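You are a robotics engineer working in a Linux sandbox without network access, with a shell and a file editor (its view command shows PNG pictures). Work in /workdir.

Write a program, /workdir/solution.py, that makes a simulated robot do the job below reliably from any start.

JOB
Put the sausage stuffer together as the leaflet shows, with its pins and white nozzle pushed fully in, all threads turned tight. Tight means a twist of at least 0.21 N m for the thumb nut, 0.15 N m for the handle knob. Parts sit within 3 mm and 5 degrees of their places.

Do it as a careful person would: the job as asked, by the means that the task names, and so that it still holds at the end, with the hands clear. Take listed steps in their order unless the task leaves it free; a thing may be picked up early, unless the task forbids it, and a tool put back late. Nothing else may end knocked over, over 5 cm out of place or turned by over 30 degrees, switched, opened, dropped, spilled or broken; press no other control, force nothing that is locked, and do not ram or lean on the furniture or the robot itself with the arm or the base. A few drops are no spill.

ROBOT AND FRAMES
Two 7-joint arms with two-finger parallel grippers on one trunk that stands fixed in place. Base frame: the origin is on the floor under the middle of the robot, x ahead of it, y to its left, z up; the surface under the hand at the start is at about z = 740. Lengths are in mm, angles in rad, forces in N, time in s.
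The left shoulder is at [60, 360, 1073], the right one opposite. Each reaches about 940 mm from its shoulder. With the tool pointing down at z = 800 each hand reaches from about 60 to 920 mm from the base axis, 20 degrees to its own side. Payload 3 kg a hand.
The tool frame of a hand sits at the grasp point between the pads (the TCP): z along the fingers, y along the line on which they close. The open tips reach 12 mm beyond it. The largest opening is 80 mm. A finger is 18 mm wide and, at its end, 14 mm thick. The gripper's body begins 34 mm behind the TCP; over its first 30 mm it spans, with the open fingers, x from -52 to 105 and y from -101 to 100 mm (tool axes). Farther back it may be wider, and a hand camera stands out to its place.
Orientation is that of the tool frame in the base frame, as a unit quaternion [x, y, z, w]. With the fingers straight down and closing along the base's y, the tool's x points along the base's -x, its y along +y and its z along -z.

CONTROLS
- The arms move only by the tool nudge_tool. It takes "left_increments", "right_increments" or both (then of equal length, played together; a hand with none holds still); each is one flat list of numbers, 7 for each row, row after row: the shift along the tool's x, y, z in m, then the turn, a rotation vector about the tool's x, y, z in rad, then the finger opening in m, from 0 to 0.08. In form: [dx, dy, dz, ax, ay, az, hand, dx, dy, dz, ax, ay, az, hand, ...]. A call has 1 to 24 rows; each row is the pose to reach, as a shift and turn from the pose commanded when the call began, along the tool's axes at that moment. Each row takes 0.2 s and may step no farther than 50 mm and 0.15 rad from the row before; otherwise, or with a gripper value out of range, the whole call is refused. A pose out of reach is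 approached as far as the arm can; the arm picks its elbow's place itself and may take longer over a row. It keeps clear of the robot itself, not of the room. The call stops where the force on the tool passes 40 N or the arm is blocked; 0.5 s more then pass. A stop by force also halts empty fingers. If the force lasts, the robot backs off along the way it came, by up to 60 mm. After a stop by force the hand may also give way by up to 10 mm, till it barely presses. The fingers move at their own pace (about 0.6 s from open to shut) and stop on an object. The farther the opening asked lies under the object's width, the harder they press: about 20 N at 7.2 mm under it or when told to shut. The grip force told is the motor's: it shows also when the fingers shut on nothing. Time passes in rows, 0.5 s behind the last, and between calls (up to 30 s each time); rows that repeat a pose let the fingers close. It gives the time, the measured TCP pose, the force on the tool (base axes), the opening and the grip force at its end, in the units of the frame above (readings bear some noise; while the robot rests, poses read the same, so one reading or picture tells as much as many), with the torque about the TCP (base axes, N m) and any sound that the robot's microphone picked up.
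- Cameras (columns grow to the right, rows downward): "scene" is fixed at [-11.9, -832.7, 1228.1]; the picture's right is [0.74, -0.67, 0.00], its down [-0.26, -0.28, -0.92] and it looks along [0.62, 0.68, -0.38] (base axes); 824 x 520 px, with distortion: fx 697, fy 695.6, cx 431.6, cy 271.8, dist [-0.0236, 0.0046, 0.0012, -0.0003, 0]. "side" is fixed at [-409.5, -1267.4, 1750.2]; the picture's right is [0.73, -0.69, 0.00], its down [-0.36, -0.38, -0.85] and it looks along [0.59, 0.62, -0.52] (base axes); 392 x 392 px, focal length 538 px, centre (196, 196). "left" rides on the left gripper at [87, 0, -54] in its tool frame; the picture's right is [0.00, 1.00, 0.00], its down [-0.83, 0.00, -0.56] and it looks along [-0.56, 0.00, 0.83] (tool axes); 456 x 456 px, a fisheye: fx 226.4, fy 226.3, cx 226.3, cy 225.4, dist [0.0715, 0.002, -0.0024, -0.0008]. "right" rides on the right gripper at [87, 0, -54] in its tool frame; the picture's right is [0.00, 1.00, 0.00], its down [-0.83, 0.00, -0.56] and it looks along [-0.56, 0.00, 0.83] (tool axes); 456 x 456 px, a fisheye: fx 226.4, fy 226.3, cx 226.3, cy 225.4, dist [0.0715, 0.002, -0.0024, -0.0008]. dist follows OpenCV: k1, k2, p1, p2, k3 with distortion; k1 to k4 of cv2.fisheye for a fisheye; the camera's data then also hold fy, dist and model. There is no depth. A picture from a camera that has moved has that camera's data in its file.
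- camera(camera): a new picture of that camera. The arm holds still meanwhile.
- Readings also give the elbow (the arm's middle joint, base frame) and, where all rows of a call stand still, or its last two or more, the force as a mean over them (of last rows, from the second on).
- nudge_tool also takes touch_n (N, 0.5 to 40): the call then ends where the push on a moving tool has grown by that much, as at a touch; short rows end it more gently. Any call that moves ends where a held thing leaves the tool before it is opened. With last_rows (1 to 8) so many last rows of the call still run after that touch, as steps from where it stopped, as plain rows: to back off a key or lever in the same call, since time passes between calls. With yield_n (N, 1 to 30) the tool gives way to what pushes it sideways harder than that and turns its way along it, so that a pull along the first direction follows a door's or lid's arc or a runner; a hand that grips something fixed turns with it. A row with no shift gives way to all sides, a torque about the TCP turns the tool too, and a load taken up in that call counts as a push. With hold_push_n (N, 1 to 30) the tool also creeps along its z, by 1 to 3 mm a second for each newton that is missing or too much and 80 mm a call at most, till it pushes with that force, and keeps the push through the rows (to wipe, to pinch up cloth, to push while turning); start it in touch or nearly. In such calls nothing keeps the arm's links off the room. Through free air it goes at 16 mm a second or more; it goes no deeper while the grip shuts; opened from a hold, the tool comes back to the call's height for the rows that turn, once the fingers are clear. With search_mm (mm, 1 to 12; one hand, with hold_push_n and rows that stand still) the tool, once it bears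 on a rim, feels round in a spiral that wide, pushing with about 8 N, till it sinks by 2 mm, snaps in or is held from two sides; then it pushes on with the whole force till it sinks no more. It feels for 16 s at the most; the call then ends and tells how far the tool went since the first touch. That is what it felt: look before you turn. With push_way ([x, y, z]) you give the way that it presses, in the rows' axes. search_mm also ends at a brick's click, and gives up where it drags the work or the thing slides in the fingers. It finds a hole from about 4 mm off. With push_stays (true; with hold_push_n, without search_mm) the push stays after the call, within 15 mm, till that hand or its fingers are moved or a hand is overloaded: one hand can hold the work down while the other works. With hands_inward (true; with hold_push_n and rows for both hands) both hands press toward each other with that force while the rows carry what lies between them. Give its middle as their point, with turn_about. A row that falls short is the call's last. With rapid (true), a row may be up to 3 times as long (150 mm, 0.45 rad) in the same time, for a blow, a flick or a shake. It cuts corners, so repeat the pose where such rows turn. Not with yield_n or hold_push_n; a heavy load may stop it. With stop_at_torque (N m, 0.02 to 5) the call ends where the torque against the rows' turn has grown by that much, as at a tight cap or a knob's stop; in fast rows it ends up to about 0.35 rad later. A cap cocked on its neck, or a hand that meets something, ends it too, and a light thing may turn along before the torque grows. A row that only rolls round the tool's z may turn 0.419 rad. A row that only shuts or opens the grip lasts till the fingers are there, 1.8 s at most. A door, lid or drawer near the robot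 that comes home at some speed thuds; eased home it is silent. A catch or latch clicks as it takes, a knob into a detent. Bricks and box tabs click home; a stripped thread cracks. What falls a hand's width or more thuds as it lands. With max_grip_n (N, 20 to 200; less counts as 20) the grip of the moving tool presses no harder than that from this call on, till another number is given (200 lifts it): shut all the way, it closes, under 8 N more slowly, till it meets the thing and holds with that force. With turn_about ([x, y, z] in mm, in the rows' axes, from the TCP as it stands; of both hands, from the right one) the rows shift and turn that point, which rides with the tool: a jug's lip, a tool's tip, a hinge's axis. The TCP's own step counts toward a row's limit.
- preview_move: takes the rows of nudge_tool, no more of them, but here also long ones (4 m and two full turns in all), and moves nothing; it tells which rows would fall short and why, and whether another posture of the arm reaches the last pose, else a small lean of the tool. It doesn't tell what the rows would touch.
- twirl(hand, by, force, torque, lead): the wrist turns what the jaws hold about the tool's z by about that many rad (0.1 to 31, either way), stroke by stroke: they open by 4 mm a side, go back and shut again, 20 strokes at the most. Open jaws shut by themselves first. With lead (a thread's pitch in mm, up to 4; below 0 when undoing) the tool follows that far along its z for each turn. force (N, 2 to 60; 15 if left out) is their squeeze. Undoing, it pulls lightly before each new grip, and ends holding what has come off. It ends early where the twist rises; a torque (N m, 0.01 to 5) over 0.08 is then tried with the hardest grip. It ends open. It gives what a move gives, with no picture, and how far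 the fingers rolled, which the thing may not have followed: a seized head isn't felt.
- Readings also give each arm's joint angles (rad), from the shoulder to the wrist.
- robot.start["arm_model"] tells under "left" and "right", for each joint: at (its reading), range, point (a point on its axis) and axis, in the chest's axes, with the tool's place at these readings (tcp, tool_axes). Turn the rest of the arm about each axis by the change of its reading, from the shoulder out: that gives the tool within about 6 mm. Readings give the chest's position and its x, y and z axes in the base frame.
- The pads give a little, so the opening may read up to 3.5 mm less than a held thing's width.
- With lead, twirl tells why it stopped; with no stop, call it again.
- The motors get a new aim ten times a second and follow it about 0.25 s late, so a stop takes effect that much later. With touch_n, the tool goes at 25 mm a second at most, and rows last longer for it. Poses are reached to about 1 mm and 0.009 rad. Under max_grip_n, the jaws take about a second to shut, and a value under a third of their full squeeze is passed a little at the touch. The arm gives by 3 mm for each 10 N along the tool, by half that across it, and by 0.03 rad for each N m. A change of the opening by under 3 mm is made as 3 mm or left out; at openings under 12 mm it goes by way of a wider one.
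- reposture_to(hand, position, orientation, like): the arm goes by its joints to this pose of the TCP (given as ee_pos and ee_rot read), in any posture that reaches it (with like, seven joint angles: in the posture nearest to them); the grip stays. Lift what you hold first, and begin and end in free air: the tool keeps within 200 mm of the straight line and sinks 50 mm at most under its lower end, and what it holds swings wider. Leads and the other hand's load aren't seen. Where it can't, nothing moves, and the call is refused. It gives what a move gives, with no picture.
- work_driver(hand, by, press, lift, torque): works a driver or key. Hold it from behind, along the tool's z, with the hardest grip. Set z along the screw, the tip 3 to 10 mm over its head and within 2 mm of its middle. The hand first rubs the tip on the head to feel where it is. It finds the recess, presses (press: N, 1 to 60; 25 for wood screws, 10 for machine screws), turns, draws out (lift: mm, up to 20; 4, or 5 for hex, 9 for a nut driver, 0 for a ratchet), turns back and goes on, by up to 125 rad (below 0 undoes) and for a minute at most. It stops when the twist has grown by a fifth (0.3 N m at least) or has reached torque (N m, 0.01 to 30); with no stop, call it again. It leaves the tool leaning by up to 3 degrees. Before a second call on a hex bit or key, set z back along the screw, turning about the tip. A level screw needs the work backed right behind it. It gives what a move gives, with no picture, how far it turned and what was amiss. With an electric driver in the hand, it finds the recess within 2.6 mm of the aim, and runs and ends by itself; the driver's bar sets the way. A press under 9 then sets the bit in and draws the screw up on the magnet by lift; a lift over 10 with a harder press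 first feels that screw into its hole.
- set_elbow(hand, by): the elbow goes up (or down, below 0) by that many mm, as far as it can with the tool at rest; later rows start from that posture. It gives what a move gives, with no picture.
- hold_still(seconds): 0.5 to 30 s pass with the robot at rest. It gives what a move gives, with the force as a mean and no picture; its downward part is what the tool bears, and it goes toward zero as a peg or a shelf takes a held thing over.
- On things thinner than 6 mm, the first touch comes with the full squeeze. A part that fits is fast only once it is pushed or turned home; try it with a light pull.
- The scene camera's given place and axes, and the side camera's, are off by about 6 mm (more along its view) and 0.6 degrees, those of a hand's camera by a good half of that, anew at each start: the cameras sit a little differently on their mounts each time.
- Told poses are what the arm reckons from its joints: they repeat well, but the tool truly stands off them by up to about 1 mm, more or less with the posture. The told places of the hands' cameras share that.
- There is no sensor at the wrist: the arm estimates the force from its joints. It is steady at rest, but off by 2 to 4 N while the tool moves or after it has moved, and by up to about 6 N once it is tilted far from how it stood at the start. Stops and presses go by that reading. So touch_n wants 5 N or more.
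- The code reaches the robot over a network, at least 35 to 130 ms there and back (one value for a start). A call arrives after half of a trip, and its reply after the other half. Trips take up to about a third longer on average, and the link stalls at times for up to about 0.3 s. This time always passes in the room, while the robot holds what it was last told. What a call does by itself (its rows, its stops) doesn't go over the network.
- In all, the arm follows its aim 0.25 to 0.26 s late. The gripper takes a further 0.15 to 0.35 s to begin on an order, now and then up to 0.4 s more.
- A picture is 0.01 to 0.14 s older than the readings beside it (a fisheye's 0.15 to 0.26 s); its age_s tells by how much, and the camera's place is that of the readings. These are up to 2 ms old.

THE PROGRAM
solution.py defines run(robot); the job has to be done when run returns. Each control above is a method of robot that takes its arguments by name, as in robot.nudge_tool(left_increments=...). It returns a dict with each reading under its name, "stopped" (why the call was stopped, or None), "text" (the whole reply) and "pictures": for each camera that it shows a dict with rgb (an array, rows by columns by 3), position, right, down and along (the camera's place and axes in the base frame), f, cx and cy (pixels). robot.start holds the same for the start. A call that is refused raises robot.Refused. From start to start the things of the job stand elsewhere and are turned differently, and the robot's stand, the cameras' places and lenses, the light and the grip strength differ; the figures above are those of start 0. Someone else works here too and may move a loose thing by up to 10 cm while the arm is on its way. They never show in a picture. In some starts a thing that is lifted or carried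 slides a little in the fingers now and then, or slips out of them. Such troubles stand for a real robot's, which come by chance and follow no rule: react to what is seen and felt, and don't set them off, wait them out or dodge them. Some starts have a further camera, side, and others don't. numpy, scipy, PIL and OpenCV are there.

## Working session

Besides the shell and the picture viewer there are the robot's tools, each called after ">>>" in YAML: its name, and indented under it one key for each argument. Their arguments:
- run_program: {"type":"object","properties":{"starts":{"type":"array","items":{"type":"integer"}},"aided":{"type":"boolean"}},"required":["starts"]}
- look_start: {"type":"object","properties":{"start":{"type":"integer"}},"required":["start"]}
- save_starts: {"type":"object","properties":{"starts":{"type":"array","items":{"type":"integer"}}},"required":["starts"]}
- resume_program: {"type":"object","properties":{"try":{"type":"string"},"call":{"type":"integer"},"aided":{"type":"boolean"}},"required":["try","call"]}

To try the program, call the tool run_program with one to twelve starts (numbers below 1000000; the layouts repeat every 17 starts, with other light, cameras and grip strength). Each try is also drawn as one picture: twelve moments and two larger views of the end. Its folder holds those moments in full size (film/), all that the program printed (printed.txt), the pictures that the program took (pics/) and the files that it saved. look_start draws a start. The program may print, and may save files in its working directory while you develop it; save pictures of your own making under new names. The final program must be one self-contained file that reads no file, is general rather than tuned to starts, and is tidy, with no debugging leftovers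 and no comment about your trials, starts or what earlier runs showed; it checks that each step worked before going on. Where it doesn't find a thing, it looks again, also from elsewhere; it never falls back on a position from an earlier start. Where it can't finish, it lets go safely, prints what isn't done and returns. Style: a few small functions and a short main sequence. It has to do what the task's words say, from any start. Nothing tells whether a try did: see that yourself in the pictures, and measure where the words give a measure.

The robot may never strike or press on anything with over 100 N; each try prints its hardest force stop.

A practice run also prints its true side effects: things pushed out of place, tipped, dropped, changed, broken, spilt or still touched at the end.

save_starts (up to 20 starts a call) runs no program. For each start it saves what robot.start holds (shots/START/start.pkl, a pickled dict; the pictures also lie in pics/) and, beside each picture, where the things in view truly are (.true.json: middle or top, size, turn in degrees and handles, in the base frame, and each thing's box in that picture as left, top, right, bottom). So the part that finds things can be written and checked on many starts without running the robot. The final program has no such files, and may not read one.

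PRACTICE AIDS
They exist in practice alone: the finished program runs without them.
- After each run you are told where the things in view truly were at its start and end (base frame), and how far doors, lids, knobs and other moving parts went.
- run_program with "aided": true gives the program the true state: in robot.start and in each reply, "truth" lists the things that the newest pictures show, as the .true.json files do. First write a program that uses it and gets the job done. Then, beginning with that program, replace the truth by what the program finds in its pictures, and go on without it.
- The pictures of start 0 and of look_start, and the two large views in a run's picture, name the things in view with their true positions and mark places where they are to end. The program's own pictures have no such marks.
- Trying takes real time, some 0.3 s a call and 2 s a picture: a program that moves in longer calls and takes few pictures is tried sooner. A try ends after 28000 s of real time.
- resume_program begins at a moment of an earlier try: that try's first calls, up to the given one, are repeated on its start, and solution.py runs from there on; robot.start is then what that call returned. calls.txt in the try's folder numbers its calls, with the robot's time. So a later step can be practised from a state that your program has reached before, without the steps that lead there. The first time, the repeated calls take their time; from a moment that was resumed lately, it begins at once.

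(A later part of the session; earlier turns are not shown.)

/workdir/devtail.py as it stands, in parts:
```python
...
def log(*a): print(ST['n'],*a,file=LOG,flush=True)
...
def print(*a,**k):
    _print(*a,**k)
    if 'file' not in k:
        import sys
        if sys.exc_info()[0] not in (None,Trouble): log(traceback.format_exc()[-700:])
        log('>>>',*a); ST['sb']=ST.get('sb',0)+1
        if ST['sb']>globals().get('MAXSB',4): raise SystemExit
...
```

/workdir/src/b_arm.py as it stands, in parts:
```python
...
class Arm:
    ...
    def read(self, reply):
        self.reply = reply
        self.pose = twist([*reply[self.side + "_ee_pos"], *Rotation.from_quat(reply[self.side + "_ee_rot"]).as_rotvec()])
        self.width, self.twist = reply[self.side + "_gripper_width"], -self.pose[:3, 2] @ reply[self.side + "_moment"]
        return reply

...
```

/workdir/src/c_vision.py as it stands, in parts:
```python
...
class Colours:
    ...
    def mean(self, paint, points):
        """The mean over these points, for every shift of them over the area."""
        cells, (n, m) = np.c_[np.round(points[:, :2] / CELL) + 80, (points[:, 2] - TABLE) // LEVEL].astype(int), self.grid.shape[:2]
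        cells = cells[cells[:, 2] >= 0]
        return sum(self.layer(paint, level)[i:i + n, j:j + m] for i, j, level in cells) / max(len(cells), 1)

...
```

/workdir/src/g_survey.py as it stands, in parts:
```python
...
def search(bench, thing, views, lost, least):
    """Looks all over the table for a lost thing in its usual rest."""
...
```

```bash
cd /workdir && awk '$1>=755 && $1<=800 || $1>=950 && $1<=975 || $1>=578 && $1<=622' runs/072_start78/log.txt | grep "stuffer\|feel" | cut -c1-200; cat src/g_survey.py
```

```text
580   stuffer [-0.2 -1.2  0.5  0.1] agr 0.64/1175 column [ 0.3 -0.9 -1.3  0.0  0.0 -0.5] agr 0.54/26 col 0.00
583   stuffer [-0.3 -0.0 -0.0 -0.0] agr 0.62/1303 column [ 0.3 -0.9 -1.3  0.0  0.0 -0.5] agr 0.00/0 col 0.00
586   stuffer [-0.7  0.3 -0.2  0.0] agr 0.60/1252 column [ 0.3 -0.9 -1.3  0.0  0.0 -0.5] agr 0.00/0 col 0.00
590   feel left 6.6 touch F [ 1.0 -0.2  2.7]
592   stuffer [0.2 0.2 0.0 0.0] agr 0.58/1179 column [ 0.3 -0.9 -1.3  0.0  0.0 -0.5] agr 0.00/0 col 0.00
597   feel left 6.8 touch F [ 2.1 -1.4  1.8]
602   feel left 8.9 touch F [3.6 0.1 1.0]
604   stuffer [ 0.1 -0.2  0.3  0.1] agr 0.63/1198 column [ 0.3 -0.9 -1.3  0.0  0.0 -0.5] agr 0.00/0 col 0.00
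609   feel left 6.6 touch F [1.1 0.9 1.1]
614   feel left 6.6 touch F [ 2.7 -2.4  1.0]
616   stuffer [-0.3  0.2  0.3  0.2] agr 0.66/1174 column [ 0.3 -0.9 -1.3  0.0  0.0 -0.5] agr 0.00/0 col 0.00
621   stuffer [-0.7 -1.0 -0.7  0.1] agr 0.63/2116
621   stuffer [ 0.0  0.0  0.0 -0.0] agr 0.63/2114 nut [ 1.5  2.3 10.5 -0.1  0.2 -0.0] agr 0.26/173 col 0.52
755   feel left -1.0 free F [ 3.4 -1.3  3.0]
762   stuffer [ 2.1  1.9  0.6 -0.0] agr 0.62/1791 column [ 0.1 -0.3 -1.3  0.0  0.0 -0.2] agr 0.84/113 col 0.00
765   stuffer [-0.2 -0.0  0.0 -0.0] agr 0.64/2031 column [-0.6 -0.3 -1.3  0.0  0.0 -0.0] agr 0.73/184 col 0.00
768   stuffer [ 0.1  0.1  0.0 -0.0] agr 0.62/2070 column [-0.7 -0.3 -1.3  0.0  0.0  0.1] agr 0.72/180 col 0.00
772   feel left 11.2 touch F [ 2.4 -2.3  0.0]
774   stuffer [-0.1  0.2  0.4  0.1] agr 0.61/2052 column [-1.1 -0.2 -1.3 -0.0  0.0  0.5] agr 0.72/169 col 0.00
779   feel left 11.2 touch F [ 3.1 -1.5 -0.1]
784   feel left 11.3 touch F [ 2.4 -2.3  1.7]
786   stuffer [ 0.0  0.1 -0.4 -0.2] agr 0.61/2039 column [-1.0 -0.4 -1.3 -0.0  0.0 -0.1] agr 0.80/171 col 0.00
791   feel left 11.4 touch F [ 1.2 -2.4  0.1]
796   feel left 10.4 touch F [3.5 0.5 1.6]
798   stuffer [-0.0  0.0  0.3  0.4] agr 0.60/2026 column [-1.4 -0.2 -1.3 -0.0  0.0 -0.1] agr 0.77/168 col 0.00
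954   stuffer [ 1.1  1.8 -0.0 -0.0] agr 0.67/1548 column [-0.5 -0.8 -1.3 -0.0  0.0 -1.1] agr 0.74/150 col 0.00
957   stuffer [ 0.5 -0.3  0.6 -0.1] agr 0.67/1670 column [ 0.4  0.1 -1.3 -0.0 -0.0 -0.7] agr 0.80/213 col 0.00
960   stuffer [-0.3  0.0  0.0 -0.0] agr 0.67/1652 column [ 0.9  0.5 -1.3 -0.0  0.0 -0.5] agr 0.90/201 col 0.00
964   feel left 10.1 touch F [ 0.0 -0.1  0.5]
966   stuffer [ 0.2  0.0 -0.1  0.0] agr 0.67/1604 column [ 1.0  0.6 -1.3 -0.0  0.0 -0.4] agr 0.86/190 col 0.00
971   feel left 10.2 touch F [ 1.4  0.2 -0.6]


# ---------------------------------------------------------------- keeping track of the things

LOOKOUTS = {"right": [(520, -500), (520, -190), (760, -190), (740, -480)], "left": [(520, 310), (520, 50), (740, 60), (760, 310)]}
# From where the table is looked at, round by round, and how clearly a thing then has to show.
OUTLOOKS = [(pose(), 0.66), (pose((-80, -80, 0), 50), 0.62), (pose((40, -100, 0), -50), 0.56)]
# How far off things may be: the base from near by, a part in its socket, a part that was just let go, and parts in the hand.
NEAR, PLAY, LET_GO = (4, 4, 0.7, 0.08, 0.08, 2), (1, 1, 0, 0, 0, 1), (1.5, 1.5, 3, 1, 1, 2)
HELD = {None: (2, 0.7, 2, 0.5, 2, 0.3), "barrel": (3, 0.7, 2, 1, 2, 5), **dict.fromkeys(("pin", "nut", "knob"), (1, 0.5, 1, 0.1, 0.2, 0.1))}


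def shows(views, thing, things, least=0.45):
    """Whether the thing is to be seen where it is thought to be. A column that stands only mirrors its surroundings."""
    share, count = agreement(views, thing, things)
    colour = 0.4 if thing.kind == "column" and thing.on else colouring(views, thing, things)[0]
    return count > 15 and share + 0.3 * min(colour, 0.6) > least


def is_askew(view, part, things):
    return part.kind == "pin" and spill(view, part, things) > 0.25


def tour(bench, outlook):
    """Pictures from high above the whole table."""
    views = []
    for arm in bench.arms:
        bench.turn_to(arm, 80)
        for spot in LOOKOUTS[arm.side]:
            arm.move(arm.within_reach(pose((*spot, TABLE + 335)) @ outlook @ tool_pose((0, 0, 0), 0, -10)), step=40)
            views.append(bench.look(arm))
        if arm.wood is None:
            arm.wood = table_tint(views[-4:])
            find_pads(views[-4:])
            fit(views[-4:], {}, [], (4, 2.5, 1.5), [arm])
    return views


def search(bench, thing, views, lost, least):
    """Looks all over the table for a lost thing in its usual rest."""
    known, before = [t for t in bench.things if not any(t.rides(other) for other in lost if other is not thing)], (thing.place, thing.on)
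    find(thing, views, known)
    turn_right(views, thing, known)
    if thing is bench.base:
        fit(views, {thing: FLAT}, known, (4, 2.5, 1.5, 1.2), bench.arms)
    if shows(views, thing, known, least):
        return True
    thing.place, thing.on = before
    return False


def inspect(bench, part):
    """Close pictures of a part from three sides, as flat as there is room for."""
    middle, others = apply(part.pose, part.model.middle), [t for t in bench.things if t is not part]
    arm = min(bench.arms, key=lambda arm: norm(arm.shoulder - middle))
    bench.turn_to(arm, 80)

    for yaw in heading(middle - arm.shoulder) - 45 * arm.sign + np.array([-105, 0, 105]):
        poses = [arm.within_reach(pose(middle, yaw + turn) @ tool_pose((-15 - part.model.radius, 0, height), 0, tilt))
                 for height in range(int(25 + part.model.radius), 400, 25) for tilt in (20, 0) for turn in (0, 25, -25)]
        poses = [T for T in poses if arm.strain(T) < 0.9 and bench.room(arm, T, 80) > 25]
        if poses:
            yield bench.look_from(arm, min(poses, key=lambda T: len(hiders(others, apply(T, CAMERA), [middle + 5 * UP]))))


def examine(bench, part):
    """Finds out from close by how a part lies that may have fallen. Tells whether it was made out."""
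    views, before = list(inspect(bench, part)), part.pose
    if not views:
        return False
    fit(views, {part: FLAT}, bench.things, CLOSING_IN)
    if shows(views, part, bench.things, 0.78):
        return True
    fitted, is_likely = part.pose, shows(views, part, bench.things, 0.55)
    is_filled = match(part, views, bench.things) > 0.4 and colouring(views, part, bench.things)[0] > 0.17
    if part.kind == "barrel":
        trace(part, views, bench.things)
    share, count = agreement(views, part, bench.things)
    least = {"barrel": 0.43, "plunger": 0.33}.get(part.kind, 0.25) if is_filled or part.kind == "barrel" else 0.5
    if count > 100 and share > least:
        return True
    part.put(fitted if is_likely else before)
    return is_likely


def is_on_its_seat(bench, part):
    """Finds out from close by whether a part that was let go on the base is there after all."""
    seat, views = next(seat for seat in SEATS if seat.kind == part.kind), list(inspect(bench, part))
    part.place = part.ideal
    fit(views, {bench.base: NEAR}, [t for t in bench.things if t is not part], CLOSING_IN[1:])
    try_places(part, [part.ideal @ pose(UP * left) for left in range(int(seat.short + seat.slack))], views, bench.things)
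    fit(views, {part: LET_GO}, bench.things, CLOSING_IN[2:])
    return shows(views, part, bench.things, 0.5)


def recover(bench, part, views, tried):
    """Examines the next two places where the views show the colours of a part that may lie anyhow."""
    before, most = (part.place, part.on), len(tried) + 2
    for guess in fallen_guesses(part, views, bench.things, np.maximum(TABLE_AREA, [(bench.edge or 370) - 25, -np.inf])):
        if len(tried) < most and all(norm((guess - other)[:2, 3]) > 50 + part.model.radius for other in tried):
            tried.append(guess)
            part.put(guess)
            if examine(bench, part):
                return True
    part.place, part.on = before
    return False


def survey(bench):
    """Finds out where everything is, and looks again from elsewhere while something is missing."""
    views, lost, tried = [], [t for t in bench.things if t.on is None or t in bench.doubtful], collections.defaultdict(list)
    for outlook, least in OUTLOOKS:
        views += tour(bench, outlook)
        for thing in lost:
            fit(views, {thing: PLAY if thing.on else FLAT}, bench.things)
        lost = [t for t in lost if not shows(views, t, bench.things, least - (0.1 if t.on else 0))]
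        for thing in list(lost):
            if thing.on is bench.base and is_on_its_seat(bench, thing) or search(bench, thing, views, lost, least):
                lost.remove(thing)
        for part in [t for t in lost if t.kind in GRIPS and (set(lost) <= bench.doubtful or outlook is OUTLOOKS[-1][0])]:
            if recover(bench, part, views, tried[part]):
                lost.remove(part)
        if not lost:
            break
    else:
        raise Trouble("cannot find the " + ", ".join(t.kind for t in lost))
    flat = [t for t in bench.things if t.on is None and not tried[t]]
    for thing in flat:
        turn_right(views, thing, bench.things)
    fit(views, {t: FLAT for t in flat if t.kind != "leaflet"}, bench.things, (2, 1.5, 1.2), bench.arms)
    for part in bench.doubtful.intersection(flat):
        examine(bench, part)
    bench.doubtful.update(t for t in tried if tried[t])
    bench.edge = bench.edge or min(apply(t.pose, t.model.cloud)[:, 0].min() for t in bench.things)


def check_neighbours(bench, view):
    for thing in bench.things:
        if thing.on is None and thing.kind in GRIPS and norm((thing.pose - view.tool)[:2, 3]) < 200:
            colour, in_sight = colouring([view], thing, bench.things)
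            if in_sight > 0.8 and colour < 0.08 and agreement([view], thing, bench.things, 3)[0] < 0.5:
                raise Trouble("the %s is no longer where it was" % thing.kind)


def turn_right(views, thing, things):
    """Tells the front of a thing from its back, by where its steel end shows."""
    if thing.on is None and thing.kind in LOOKALIKES and rest_of(thing.kind, thing.pose) == 0:
        turns, body = LOOKALIKES[thing.kind], thing.reduced(shape for shape in thing.model.shapes if shape.paint != "steel")
        cover = [body if t is thing else t for t in things]
        ends = [apply(thing.pose @ T, thing.model.painting("steel")[0]) for T in turns]
        ratings = [np.mean([(view.likeness(end, "steel") - 0.25) * view.sees(end, cover) for view in views]) for end in ends]
        thing.place = thing.place @ turns[np.argmax([ratings[0] + 0.02, *ratings[1:]])]
        fit(views, {thing: FLAT}, things, CLOSING_IN[1:])


def locate(bench, view, thing, from_above):
    """Takes a closer measure of a thing that stands on the table or on the holder."""
    before = thing.place
    if from_above or thing.on:
        fit([view], {thing.on or thing: FLAT}, bench.things, CLOSING_IN)
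        if thing.kind == "pin":
            wide, thing.place = thing.place, before
            fit([view], {thing: FLAT}, bench.things, CLOSING_IN[2:])
            try_places(thing, [wide, thing.place], [view], bench.things)
        turn_right([view], thing, bench.things)
    fit([view], {thing: PLAY}, bench.things, CLOSING_IN[3:])
    if not shows([view], thing, bench.things):
        raise Trouble("the %s is no longer where it was" % thing.kind)
    check_neighbours(bench, view)


def locate_held(bench, view, part):
    """Finds out how the part sits in the fingers, where it may have slid or swung. A pin is seen end on, which hides a swing."""
    def fitted(place):
        part.place = place
        fit([view], {part: HELD.get(part.kind, HELD[None])}, bench.things, CLOSING_IN[1:])
        return agreement([view], part, bench.things)[0]

    share = fitted(part.gripped)
    drops = [pose(-view.tool[2, :3] * [depth, 0, depth]) for depth in range(-3, 30)]
    swings = [pose((x, 0, z), pitch=turn) for x, z, turn in itertools.product(range(-9, 10, 3), range(-3, 19, 3), range(-24, 25, 4))]
    for slides, within, margin in ((drops, 1.5, 0.06), (swings if share < 0.5 and part.kind != "pin" else [], 3, 0.15)):
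        before = part.place
        try_places(part, [before] + [T @ before for T in slides], [view], bench.things, within)
        if part.place is not before and fitted(part.place) > share + margin:
            share, part.gripped = agreement([view], part, bench.things)[0], part.place
        else:
            part.place = before
    if part.on.width < 5 and not shows([view], part, bench.things):
        raise Trouble("the %s is not in the hand" % part.kind)


def locate_stuffer(bench, view, hosts, reaches=CLOSING_IN, least=0.62):
    """Takes a closer measure of the base and of some parts on it, as far as the view shows them well."""
    base, before = bench.base, {t: t.place for t in hosts}
    things = [t for t in bench.things if t.kind != "white nozzle" or t.on is not base or t in hosts]
    frame = [base] + [t for t in bench.all("column") if t.on is base]
    in_sight = sum(agreement([view], t, things)[1] for t in frame) > 120
    base.place = pose((*base.place[:2, 3], TABLE), heading(base.place[:, 0])) if in_sight else base.place
    fit([view], {base: NEAR, **hosts} if in_sight else hosts, things, reaches)
    for host in hosts:
        if agreement([view], host, things)[0] < least:
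            host.place = before[host]
    shares, counts = np.array([agreement([view], t, things) for t in frame]).T
    if in_sight and shares @ counts < 0.3 * counts.sum():
        raise Trouble("the base is no longer where it was")


def misplacement(bench, view, part):
    """How far a part on the base is seen to be off its ideal place, along its own axes."""
    bench.doubtful.add(part)
    locate_stuffer(bench, view, {})
    locate_stuffer(bench, view, {part: LET_GO}, CLOSING_IN[1:], 0)
    if not shows([view], part, bench.things) or is_askew(view, part, bench.things):
        raise Trouble("the %s is not in its place" % part.kind)
    off = untwist(inv(part.ideal) @ part.place)
    part.place = part.ideal @ twist(off * [1, 1, 1, 0, 0, 1])
    return off[:3]
```

```bash
cd /workdir && awk '$1>=962 && $1<=1010' runs/072_start78/log.txt | grep -v "held" | cut -c1-160; python - <<'EOF'
import cv2,numpy as np
d='runs/072_start78/'
ims=[cv2.imread(d+n) for n in ('o0768_stuffer.jpg','o0798_stuffer.jpg','o0966_stuffer.jpg')]
print([i.shape for i in ims])
cv2.imwrite('/tmp/m.png',np.hstack(ims))
EOF
grep -h "SLID" runs/0[67]*_start*/log.txt | awk '{print}' | wc -l
```

```text
964   feel left 10.1 touch F [ 0.0 -0.1  0.5]
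966   stuffer [ 0.2  0.0 -0.1  0.0] agr 0.67/1604 column [ 1.0  0.6 -1.3 -0.0  0.0 -0.4] agr 0.86/190 col 0.00
971   feel left 10.2 touch F [ 1.4  0.2 -0.6]
976   feel left 9.9 touch F [ 1.2 -1.5  1.9]
978   stuffer [ 0.2  0.1 -0.0  0.0] agr 0.67/1620 column [ 1.0  0.6 -1.3 -0.0  0.0 -0.1] agr 0.90/192 col 0.00
983   feel left 9.1 touch F [ 1.5 -0.3  1.9]
988   feel left 10.3 touch F [ 1.6 -0.1  0.6]
990   stuffer [-0.3 -0.1 -0.1  0.1] agr 0.67/1619 column [ 1.2  0.8 -1.3 -0.0  0.0 -0.3] agr 0.88/191 col 0.00
995   feel left 10.4 touch F [ 1.1 -1.1  1.6]
1000   feel left 10.5 touch F [ 1.1 -0.3 -0.1]
1002   stuffer [ 0.1 -0.0  0.2  0.0] agr 0.66/1619 column [ 1.5  1.0 -1.3 -0.0  0.0 -0.6] agr 0.90/190 col 0.00
1007   feel left 8.9 touch F [ 0.4 -0.3  2.4]
[(640, 640, 3), (640, 640, 3), (640, 640, 3)]
108
```

View /tmp/m.png

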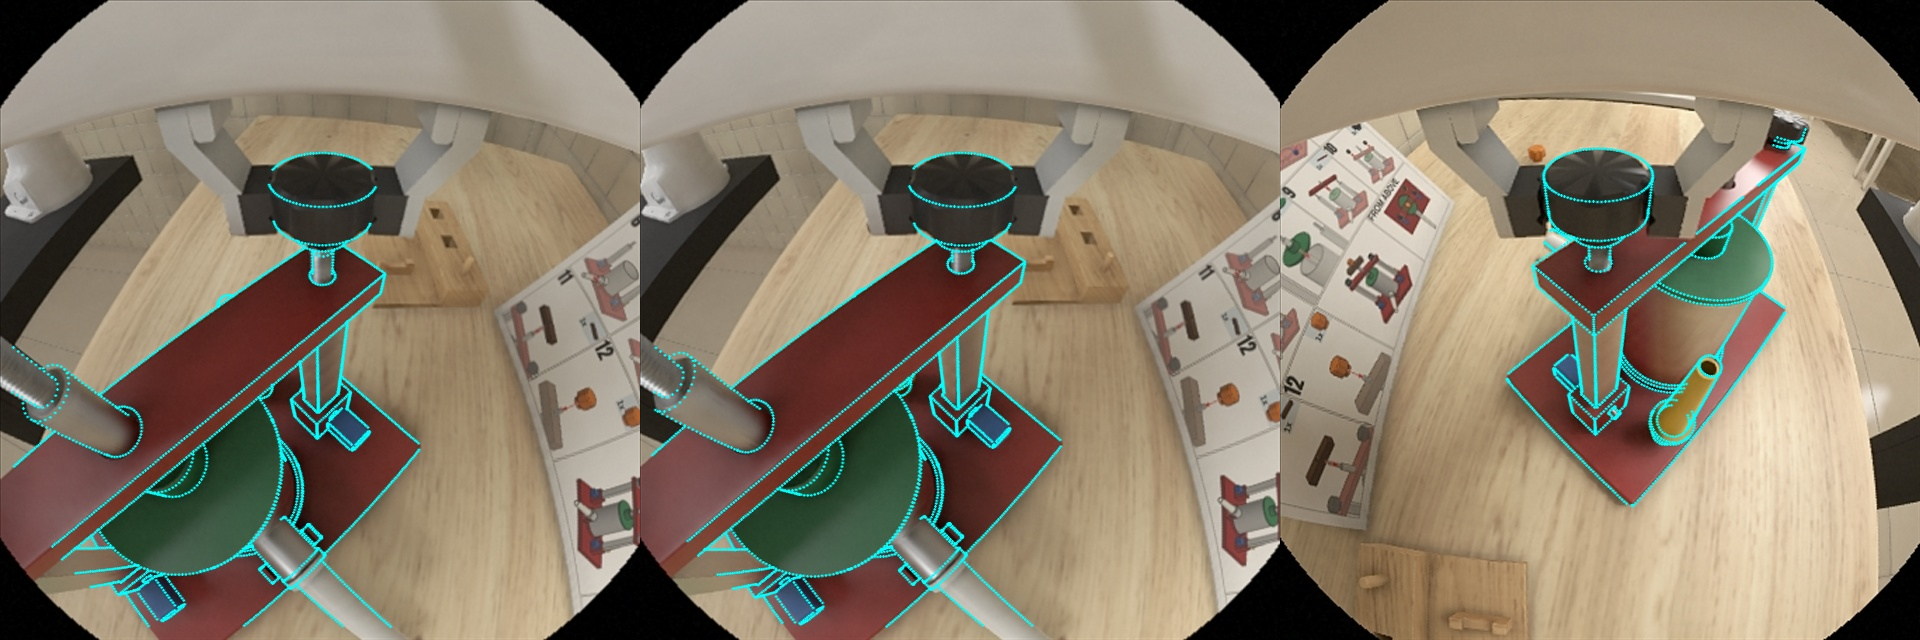

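```bash
cd /workdir && cat > v/nutz.py <<'EOF'
import sys,re,numpy as np
num=lambda s:[float(x) for x in re.findall(r'-?\d+\.\d',s)]
rows=[]
for d in sys.argv[1:]:
    try: L=open(d+'/log.txt').read().split('\n')
    except: continue
    step=None;cur=None
    for l in L:
        m=re.search(r'STEP (\d+)',l)
        if m: step=int(m.group(1))
        if 'PLAN' in l or 'STEP' in l or 'TRUE' in l or 'Setback' in l:
            if cur and cur['n']: rows.append(cur)
            cur=dict(d=d[5:],step=step,n=0,z=None,kind=l.split('PLAN ')[1].split(' SEAT')[0]) if 'SEAT' in l else None
        if cur is None: continue
        m=re.search(r'(column|plunger|barrel) (\[.*?\])',l)
        if 'stuffer' in l and m: cur['z']=num(m.group(2))[2]; cur['xy']=num(m.group(2))[:2]
        if 'feel left' in l and cur['z'] is not None: cur['n']+=1
for k in ('nut','knob','handle','cover','bar','white nozzle','plunger'):
    R=[r for r in rows if r['kind']==k]
    z=np.array([r['z'] for r in R]); n=np.array([r['n'] for r in R])
    print(k,len(R),'z mean %.2f sd %.2f'%(z.mean(),z.std()),'pecks',np.bincount(n))
    print('   ',[(r['d'],r['n'],r['z']) for r in R if r['n']>(2 if k=='bar' else 1)])
EOF
python v/nutz.py runs/065_* runs/066_* runs/070_* runs/072_*
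python - <<'EOF'
import glob,re
for f in sorted(glob.glob('/workdir/runs/0[67]*_start*/log.txt')):
    if f.split('/')[3][:3] not in ('065','066','070','072'): continue
    kind=None
    for l in open(f):
        if 'PLAN' in l: kind=l.split('PLAN ')[1][:12]
        if 'SLID' in l:
            v=[float(x) for x in re.findall(r'-?\d+\.\d',l.split('SLID')[1])[:6]]
            if abs(v[4])>3.5: print(f.split('/')[3],l.split()[0],kind,v,l.split('agr')[1].strip())
EOF
```

```text
nut 67 z mean -0.43 sd 0.68 pecks [ 0 49  5  0  8  2  0  0  0  0  0  0  1  0  0  0  1  0  1]
    [('065_start41', 2, -1.3), ('065_start42', 4, -1.0), ('070_start65', 4, -0.2), ('070_start65', 4, 1.9), ('070_start66', 16, 0.4), ('070_start68', 2, -1.6), ('070_start68', 5, 0.1), ('070_start69', 4, 0.2), ('070_start70', 4, -0.7), ('070_start70', 4, -1.5), ('070_start71', 4, -0.5), ('072_start76', 2, -0.5), ('072_start77', 2, 0.4), ('072_start78', 5, -1.3), ('072_start78', 18, -1.3), ('072_start78', 12, -1.3), ('072_start82', 2, -0.4), ('072_start83', 4, -0.1)]
knob 31 z mean -0.02 sd 1.08 pecks [ 0 24  3  1  3]
    [('065_start39', 2, -1.3), ('065_start44', 4, 0.9), ('065_start47', 2, 0.9), ('070_start68', 4, 1.3), ('070_start70', 4, -1.4), ('070_start74', 3, 0.3), ('072_start77', 2, -3.3)]
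handle 36 z mean 0.07 sd 1.02 pecks [ 0 27  2  2  0  0  0  0  0  0  0  0  0  0  0  0  0  0  5]
    [('065_start44', 2, 0.9), ('065_start46', 18, 0.6), ('065_start46', 18, 0.6), ('065_start46', 18, 0.6), ('065_start46', 18, 0.6), ('065_start46', 18, 0.6), ('070_start66', 2, 0.1), ('070_start74', 3, 0.3), ('072_start77', 3, -3.3)]
cover 35 z mean 0.06 sd 1.05 pecks [ 0 32  3]
    [('065_start45', 2, -1.3), ('065_start46', 2, 0.6), ('072_start76', 2, -0.6)]
bar 36 z mean 0.09 sd 1.05 pecks [ 0  0 32  2  0  0  0  0  0  0  0  0  0  0  0  0  0  0  0  2]
    [('070_start68', 19, 1.3), ('070_start68', 19, 1.3), ('072_start81', 3, 1.1), ('072_start84', 3, -0.4)]
white nozzle 35 z mean 0.48 sd 0.20 pecks [ 0 35]
    []
plunger 35 z mean 0.06 sd 1.05 pecks [ 0 35]
    []
065_start39 508 plunger SEAT [0.1, -0.2, 1.5, 0.1, 6.3, 0.0] 0.53/555 col 0.73 true-est [-1.0 -1.0  3.0] yaw -73.0 tilt 14
065_start42 340 plunger SEAT [-1.4, 1.2, -9.5, 1.0, 6.4, 0.1] 0.61/547 col 0.72 true-est [-1.0  2.0  5.0] yaw -16.0 tilt 9
065_start43 427 plunger SEAT [-1.3, 1.6, -1.9, 0.2, 5.0, 0.0] 0.66/520 col 0.70 true-est [ 1.0  2.0 -1.0] yaw 41.0 tilt 15
065_start45 370 plunger SEAT [0.3, -1.6, 4.4, -0.0, 8.3, 0.1] 0.61/550 col 0.80 true-est [ 0.0 -2.0  5.0] yaw 60.0 tilt 11
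065_start50 208 pin to [ 498 [2.5, 1.5, -3.1, -0.0, 4.0, 0.0] 0.63/189 col 0.53 true-est [-2.0 -1.0 -3.0] yaw -150.0 tilt 0
065_start50 228 pin SEAT lef [1.5, 0.0, -2.2, -0.0, 4.0, -0.0] 0.62/121 col 0.61 true-est [ 2.0  0.0 -1.0] yaw -91.0 tilt 24
065_start50 234 pin SEAT lef [9.0, -0.3, -1.6, 0.0, -24.1, -0.0] 0.49/170 col 0.38 true-est [10.0  0.0 -7.0] yaw -90.0 tilt 4
065_start50 240 pin SEAT lef [-9.7, 0.7, 12.5, -0.0, -24.0, 0.0] 0.45/170 col 0.49 true-est [-6.0 -0.0 -5.0] yaw -90.0 tilt 20
065_start50 270 pin SEAT lef [-9.8, -0.0, 12.0, -0.0, -24.0, 0.0] 0.48/227 col 0.47 true-est [15.0 -8.0  4.0] yaw 60.0 tilt 39
070_start63 986 knob SEAT ri [-2.9, 1.3, 1.1, -0.0, -4.0, -0.0] 0.65/152 col 0.60 true-est [ 1.0 -0.0  1.0] yaw -9.0 tilt 1
070_start64 267 pin SEAT rig [-8.3, -0.0, 3.7, -0.0, 16.0, 0.0] 0.56/79 col 0.27 true-est [2.0 0.0 7.0] yaw -91.0 tilt 24
070_start64 351 pin SEAT rig [-6.3, 0.1, -4.3, 0.0, -24.0, -0.0] 0.55/95 col 0.15 true-est [-8.0  0.0 -8.0] yaw -91.0 tilt 34
070_start65 349 pin SEAT rig [-2.9, -0.5, 3.1, 0.0, -4.0, 0.0] 0.71/124 col 0.86 true-est [ 0.0 -4.0  2.0] yaw 5.0 tilt 24
070_start67 207 pin SEAT lef [-2.4, 0.4, 3.1, 0.0, 20.0, -0.0] 0.55/134 col 0.40 true-est [-1.0  0.0  6.0] yaw -91.0 tilt 6
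070_start67 549 white nozzle [-1.2, -0.3, 11.9, -0.2, -10.5, 0.7] 0.67/393 col 0.16 true-est [ 0.0 -1.0  0.0] yaw 61.0 tilt 100
070_start68 505 bar SEAT rig [-5.5, -1.0, -0.2, 0.2, 8.7, 0.6] 0.61/343 col 0.56 true-est [-1.0 -4.0 -2.0] yaw -89.0 tilt 8
070_start68 517 bar SEAT rig [2.0, -0.4, 0.5, -0.2, 7.5, -0.4] 0.91/292 col 0.62 true-est [-1.0 -1.0 -0.0] yaw -89.0 tilt 7
070_start68 541 bar SEAT rig [-8.5, 0.0, 7.8, 0.1, 6.5, 0.1] 0.89/277 col 0.46 true-est [ -1.0 -13.0   1.0] yaw -90.0 tilt 7
070_start68 707 bar SEAT rig [-5.8, -1.0, -0.3, 0.2, 8.3, 0.6] 0.59/344 col 0.58 true-est [-1.0 -5.0 -1.0] yaw -89.0 tilt 8
070_start68 731 bar SEAT rig [-0.9, -0.7, 0.5, -0.0, 5.3, -0.1] 0.56/350 col 0.48 true-est [-1.0 -5.0 -0.0] yaw -88.0 tilt 2
070_start71 133 column SEAT  [-7.4, 0.6, 6.9, 0.8, 12.1, 0.0] 0.82/270 col 0.55 true-est [2.0 0.0 0.0] yaw -176.0 tilt 12
070_start73 501 plunger SEAT [0.1, 0.4, 2.3, 0.1, 4.5, 0.0] 0.60/550 col 0.74 true-est [-1.0  0.0  3.0] yaw -74.0 tilt 15
072_start78 580 nut SEAT rig [5.5, -0.0, -1.1, -0.0, -24.0, -0.0] 0.52/170 col 0.48 true-est [ 1.0  4.0 -1.0] yaw 24.0 tilt 0
072_start84 622 bar SEAT lef [1.1, -0.5, 0.9, -0.1, -8.8, 0.0] 0.84/350 col 0.31 true-est [1.0 0.0 0.0] yaw -91.0 tilt 6
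```

```bash
cd /workdir && for s in 77 83; do echo "== $s"; n=$(grep -n "Setback" runs/072_start$s/log.txt | head -1 | cut -d: -f1); sed -n "$((n-9)),$((n+10))p" runs/072_start$s/log.txt | cut -c1-190; done; echo == 85; grep -B6 -A4 '!!.*40' runs/072_start85/log.txt | cut -c1-260; for s in 76 84; do echo "== $s"; grep -A0 "PLAN\|Setback\|examine" runs/072_start$s/log.txt | grep -B2 -A3 Setback | cut -c1-170; done
```

```text
== 77
406   stuffer [ 0.1  0.1  0.3 -0.1] agr 0.61/1360
406   stuffer [ 0.1 -0.0 -0.2 -0.0] agr 0.66/1373 cover [-0.9 -1.2  0.2  0.2 -0.7  0.0] agr 0.76/254 col 0.37
406   TRUE cover [ -1.1   0.3 138.0] y104 t0 z124.0;
406 STEP 9 bar
406 PLAN bar SEAT right from [532.0  70.0] grip 0 cost 8 t 675/998
410   locate bar [ 2.6 -1.3  0.0 -0.2] agr 0.80/309 col 0.79 true-est [-1.0 -2.0  0.0] yaw 100.0 tilt 0
413   locate bar [0.2 0.2 0.0 0.0] agr 0.77/491 col 0.49 true-est [-0.0 -2.0  0.0] yaw 100.0 tilt 0
415   feel left -0.1 free F [2.1 1.5 0.6]
416   take None width 0.0
416 >>> Setback: the fingers missed the bar
444   search bar True [588.7  -3.8 740.0] up 1.00 agr 0.75/1138 col 0.67 true-est [0.0 1.0 0.0] yaw 100.0 tilt 0
457   examine bar True at [588.2  -1.5 746.0] tip 0 fill 0.49 agr 0.57/772 col 0.65 true-est [ 1.0 -2.0  0.0] yaw 100.0 tilt 0
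457 SURVEY done t 763/1089 [-5.8 -1.1  2.3 -0.0 -0.2 -0.3] [ 0.8 -0.9 -0.5  0.0  0.1 -0.1]
457 STEP 9 bar
457 PLAN bar SEAT right from [588.0  -1.0] grip 0 cost 8 t 763/1090
459   unwind right
464   locate bar [-0.2 -0.9  0.0  0.5] agr 0.80/309 col 0.82 true-est [-0.0 -1.0  0.0] yaw 100.0 tilt 0
467   locate bar [0.5 0.1 0.0 0.0] agr 0.75/492 col 0.52 true-est [ 0.0 -2.0  0.0] yaw 100.0 tilt 0
469   feel left -1.0 free F [0.9 2.4 0.2]
471   take True width 31.6
== 83
343   TRUE cover [  0.6   1.3 138.0] y-142 t0 z124.0;
343 STEP 9 bar
343 PLAN bar SEAT left from [588.0 234.0] grip 0 cost 13 t 543/799
348   locate bar [ 1.8  0.8  0.0 -0.1] agr 0.87/311 col 0.80 true-est [ 1.0 -1.0  0.0] yaw -103.0 tilt 0
351   locate bar [ 0.6 -0.0  0.0 -0.1] agr 0.82/490 col 0.77 true-est [ 1.0 -1.0  0.0] yaw -103.0 tilt 0
353   feel left 0.6 free F [-0.8  0.0  1.7]
355   take True width 31.7
358   held [ 0.4  1.1 -0.7 -0.0 -0.1 -0.1] agr 0.91/430 col 0.62 true-est [ 1.0 -1.0 -1.0] yaw -105.0 tilt 0
358   stuffer [-0.0  0.0  0.0 -0.0] agr 0.41/53 plunger [-2.0 -1.0 -1.0  0.0  0.0  0.0] agr 0.00/0 col 0.00
358 >>> Setback: no free way for the left arm
364   held [-0.2  0.8 -0.7 -0.0 -0.2 -0.1] agr 0.90/431 col 0.66 true-est [ 1.0 -1.0 -1.0] yaw -60.0 tilt 0
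366   feel left 2.5 touch F [-0.9  0.0 -0.1]
371   unwind left
383   examine bar True at [ 590.8 -276.9  746.0] tip 0  agr 0.68/773 col 0.78 true-est [-1.0  1.0  0.0] yaw -60.0 tilt 0
385   unwind right
386   unwind right
424   examine bar True at [ 590.2 -277.0  746.0] tip 0  agr 0.81/773 col 0.78 true-est [-0.0  1.0  0.0] yaw -60.0 tilt 0
424 SURVEY done t 704/947 [ 1.3  0.0  3.1 -0.1 -0.0 -0.1] [ 0.0  1.6  1.4 -0.4  0.1 -0.4]
424 STEP 9 bar
424 PLAN bar SEAT right from [ 590.0 -277.0] grip 0 cost 8 t 704/949
== 85
32   locate nut [ 0.5 -0.2  0.0  0.0] agr 0.60/87 col 0.77 true-est [-0.0  1.0  0.0] yaw -55.0 tilt 0
35   locate nut [ 0.4 -0.3  0.0  0.0] agr 0.45/117 col 0.68 true-est [-1.0  1.0  0.0] yaw -55.0 tilt 0
37   feel left -1.2 free F [-0.9 -0.6 -0.6]
39   take True width 31.9
43   held [-0.2  0.2 -0.8  0.0 -0.0  0.0] agr 0.38/196 col 0.69 true-est [ 1.0  1.0 -1.0] yaw -54.0 tilt 1
45   feel left 2.9 free F [-1.5 -1.8  1.4]
46    !! nudge_tool right joints allow a turn about the tool's z of: [3.142, -3.316] | stops so far: 1, the hardest at 40 N | stopped in row 1 (right hand): the force on the tool passed its limit at 40 N (the readings are from after the stop); the commanded po
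47 PLAN yellow nozzle SEAT right from [692.0  45.0] grip 2 cost 3 t 98/250
51   locate yellow nozzle [ 0.5 -0.3  0.0 -0.2] agr 0.51/185 col 0.84 true-est [-1.0  1.0 -0.0] yaw -109.0 tilt 0
54   locate yellow nozzle [ 1.0 -0.9  0.0  0.3] agr 0.64/332 col 0.90 true-est [-2.0  0.0 -0.0] yaw -109.0 tilt 0
56   feel left -0.5 free F [ 0.1 -3.3 -2.9]
== 76
520 PLAN nut SEAT right from [ 610.0 -404.0] grip 0 cost 6 t 762/1103
--
531 >>> Setback: the right arm stopped: stopped in row 7 (right hand): the held thing left the tool; the commanded pose is now the measured one
--
571   examine nut True at [ 607.7 -376.1  755.2] tip 90 fill 0.73 agr 0.32/371 col 0.30 true-est [-1.0  0.0 -0.0] yaw -63.0 tilt 90
--
--
694 PLAN nut SEAT right from [492.0  31.0] grip 0 cost 8 t 1263/1882
--
707 >>> Setback: the right arm stopped: stopped in row 5 (right hand): the held thing left the tool; the commanded pose is now the measured one
--
750   examine nut True at [475.3  64.9 753.8] tip 51 fill 0.75 agr 0.44/399 col 0.53 true-est [-1.0 -1.0 -1.0] yaw -178.0 tilt 51
--
750 PLAN nut to [568.0   0.0] left from [482.0  70.0] grip 0 cost 5 t 1363/1991
--
757 >>> Setback: the nut is no longer where it was
--
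799   examine nut True at [475.1  64.5 753.8] tip 51 fill 0.78 agr 0.43/411 col 0.57 true-est [-1.0 -0.0 -1.0] yaw -178.0 tilt 51
--
== 84
230 PLAN pin SEAT right from [473.0  50.0] grip 0 cost 3 t 382/591
--
241 >>> Setback: the right arm stopped: stopped in row 5 (right hand): the held thing left the tool; the commanded pose is now the measured one
--
283   examine pin True at [449.3 -17.7 748.0] tip 90 fill 0.57 agr 0.51/441 col 0.48 true-est [-0.0  1.0  0.0] yaw -100.0 tilt 180
--
--
444 PLAN cover SEAT right from [ 503.0 -326.0] grip 0 cost 2 t 724/981
--
455 >>> Setback: the right arm stopped: stopped in row 6 (right hand): the held thing left the tool; the commanded pose is now the measured one
--
497   examine cover True at [ 512.1 -297.5  754.0] tip 0  agr 0.66/1246 col 0.78 true-est [-0.0  1.0  0.0] yaw 66.0 tilt 0
--
--
533 PLAN bar SEAT left from [717.0 262.0] grip 0 cost 6 t 873/1142
--
545 >>> Setback: the left arm stopped: stopped in row 4 (left hand): the held thing left the tool; the commanded pose is now the measured one
--
587   examine bar True at [716.2 262.8 746.0] tip 0  agr 0.86/777 col 0.51 true-est [1.0 0.0 0.0] yaw 94.0 tilt 0
--
--
631 PLAN nut SEAT right from [ 591.0 -261.0] grip 0 cost 2 t 1037/1343
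--
639 >>> Setback: the nut is no longer where it was
--
678   examine nut True at [ 561.5 -310.3  750.8] tip 0 fill 0.78 agr 0.41/401 col 0.35 true-est [-0.0  0.0  0.0] yaw -166.0 tilt 0
--
```

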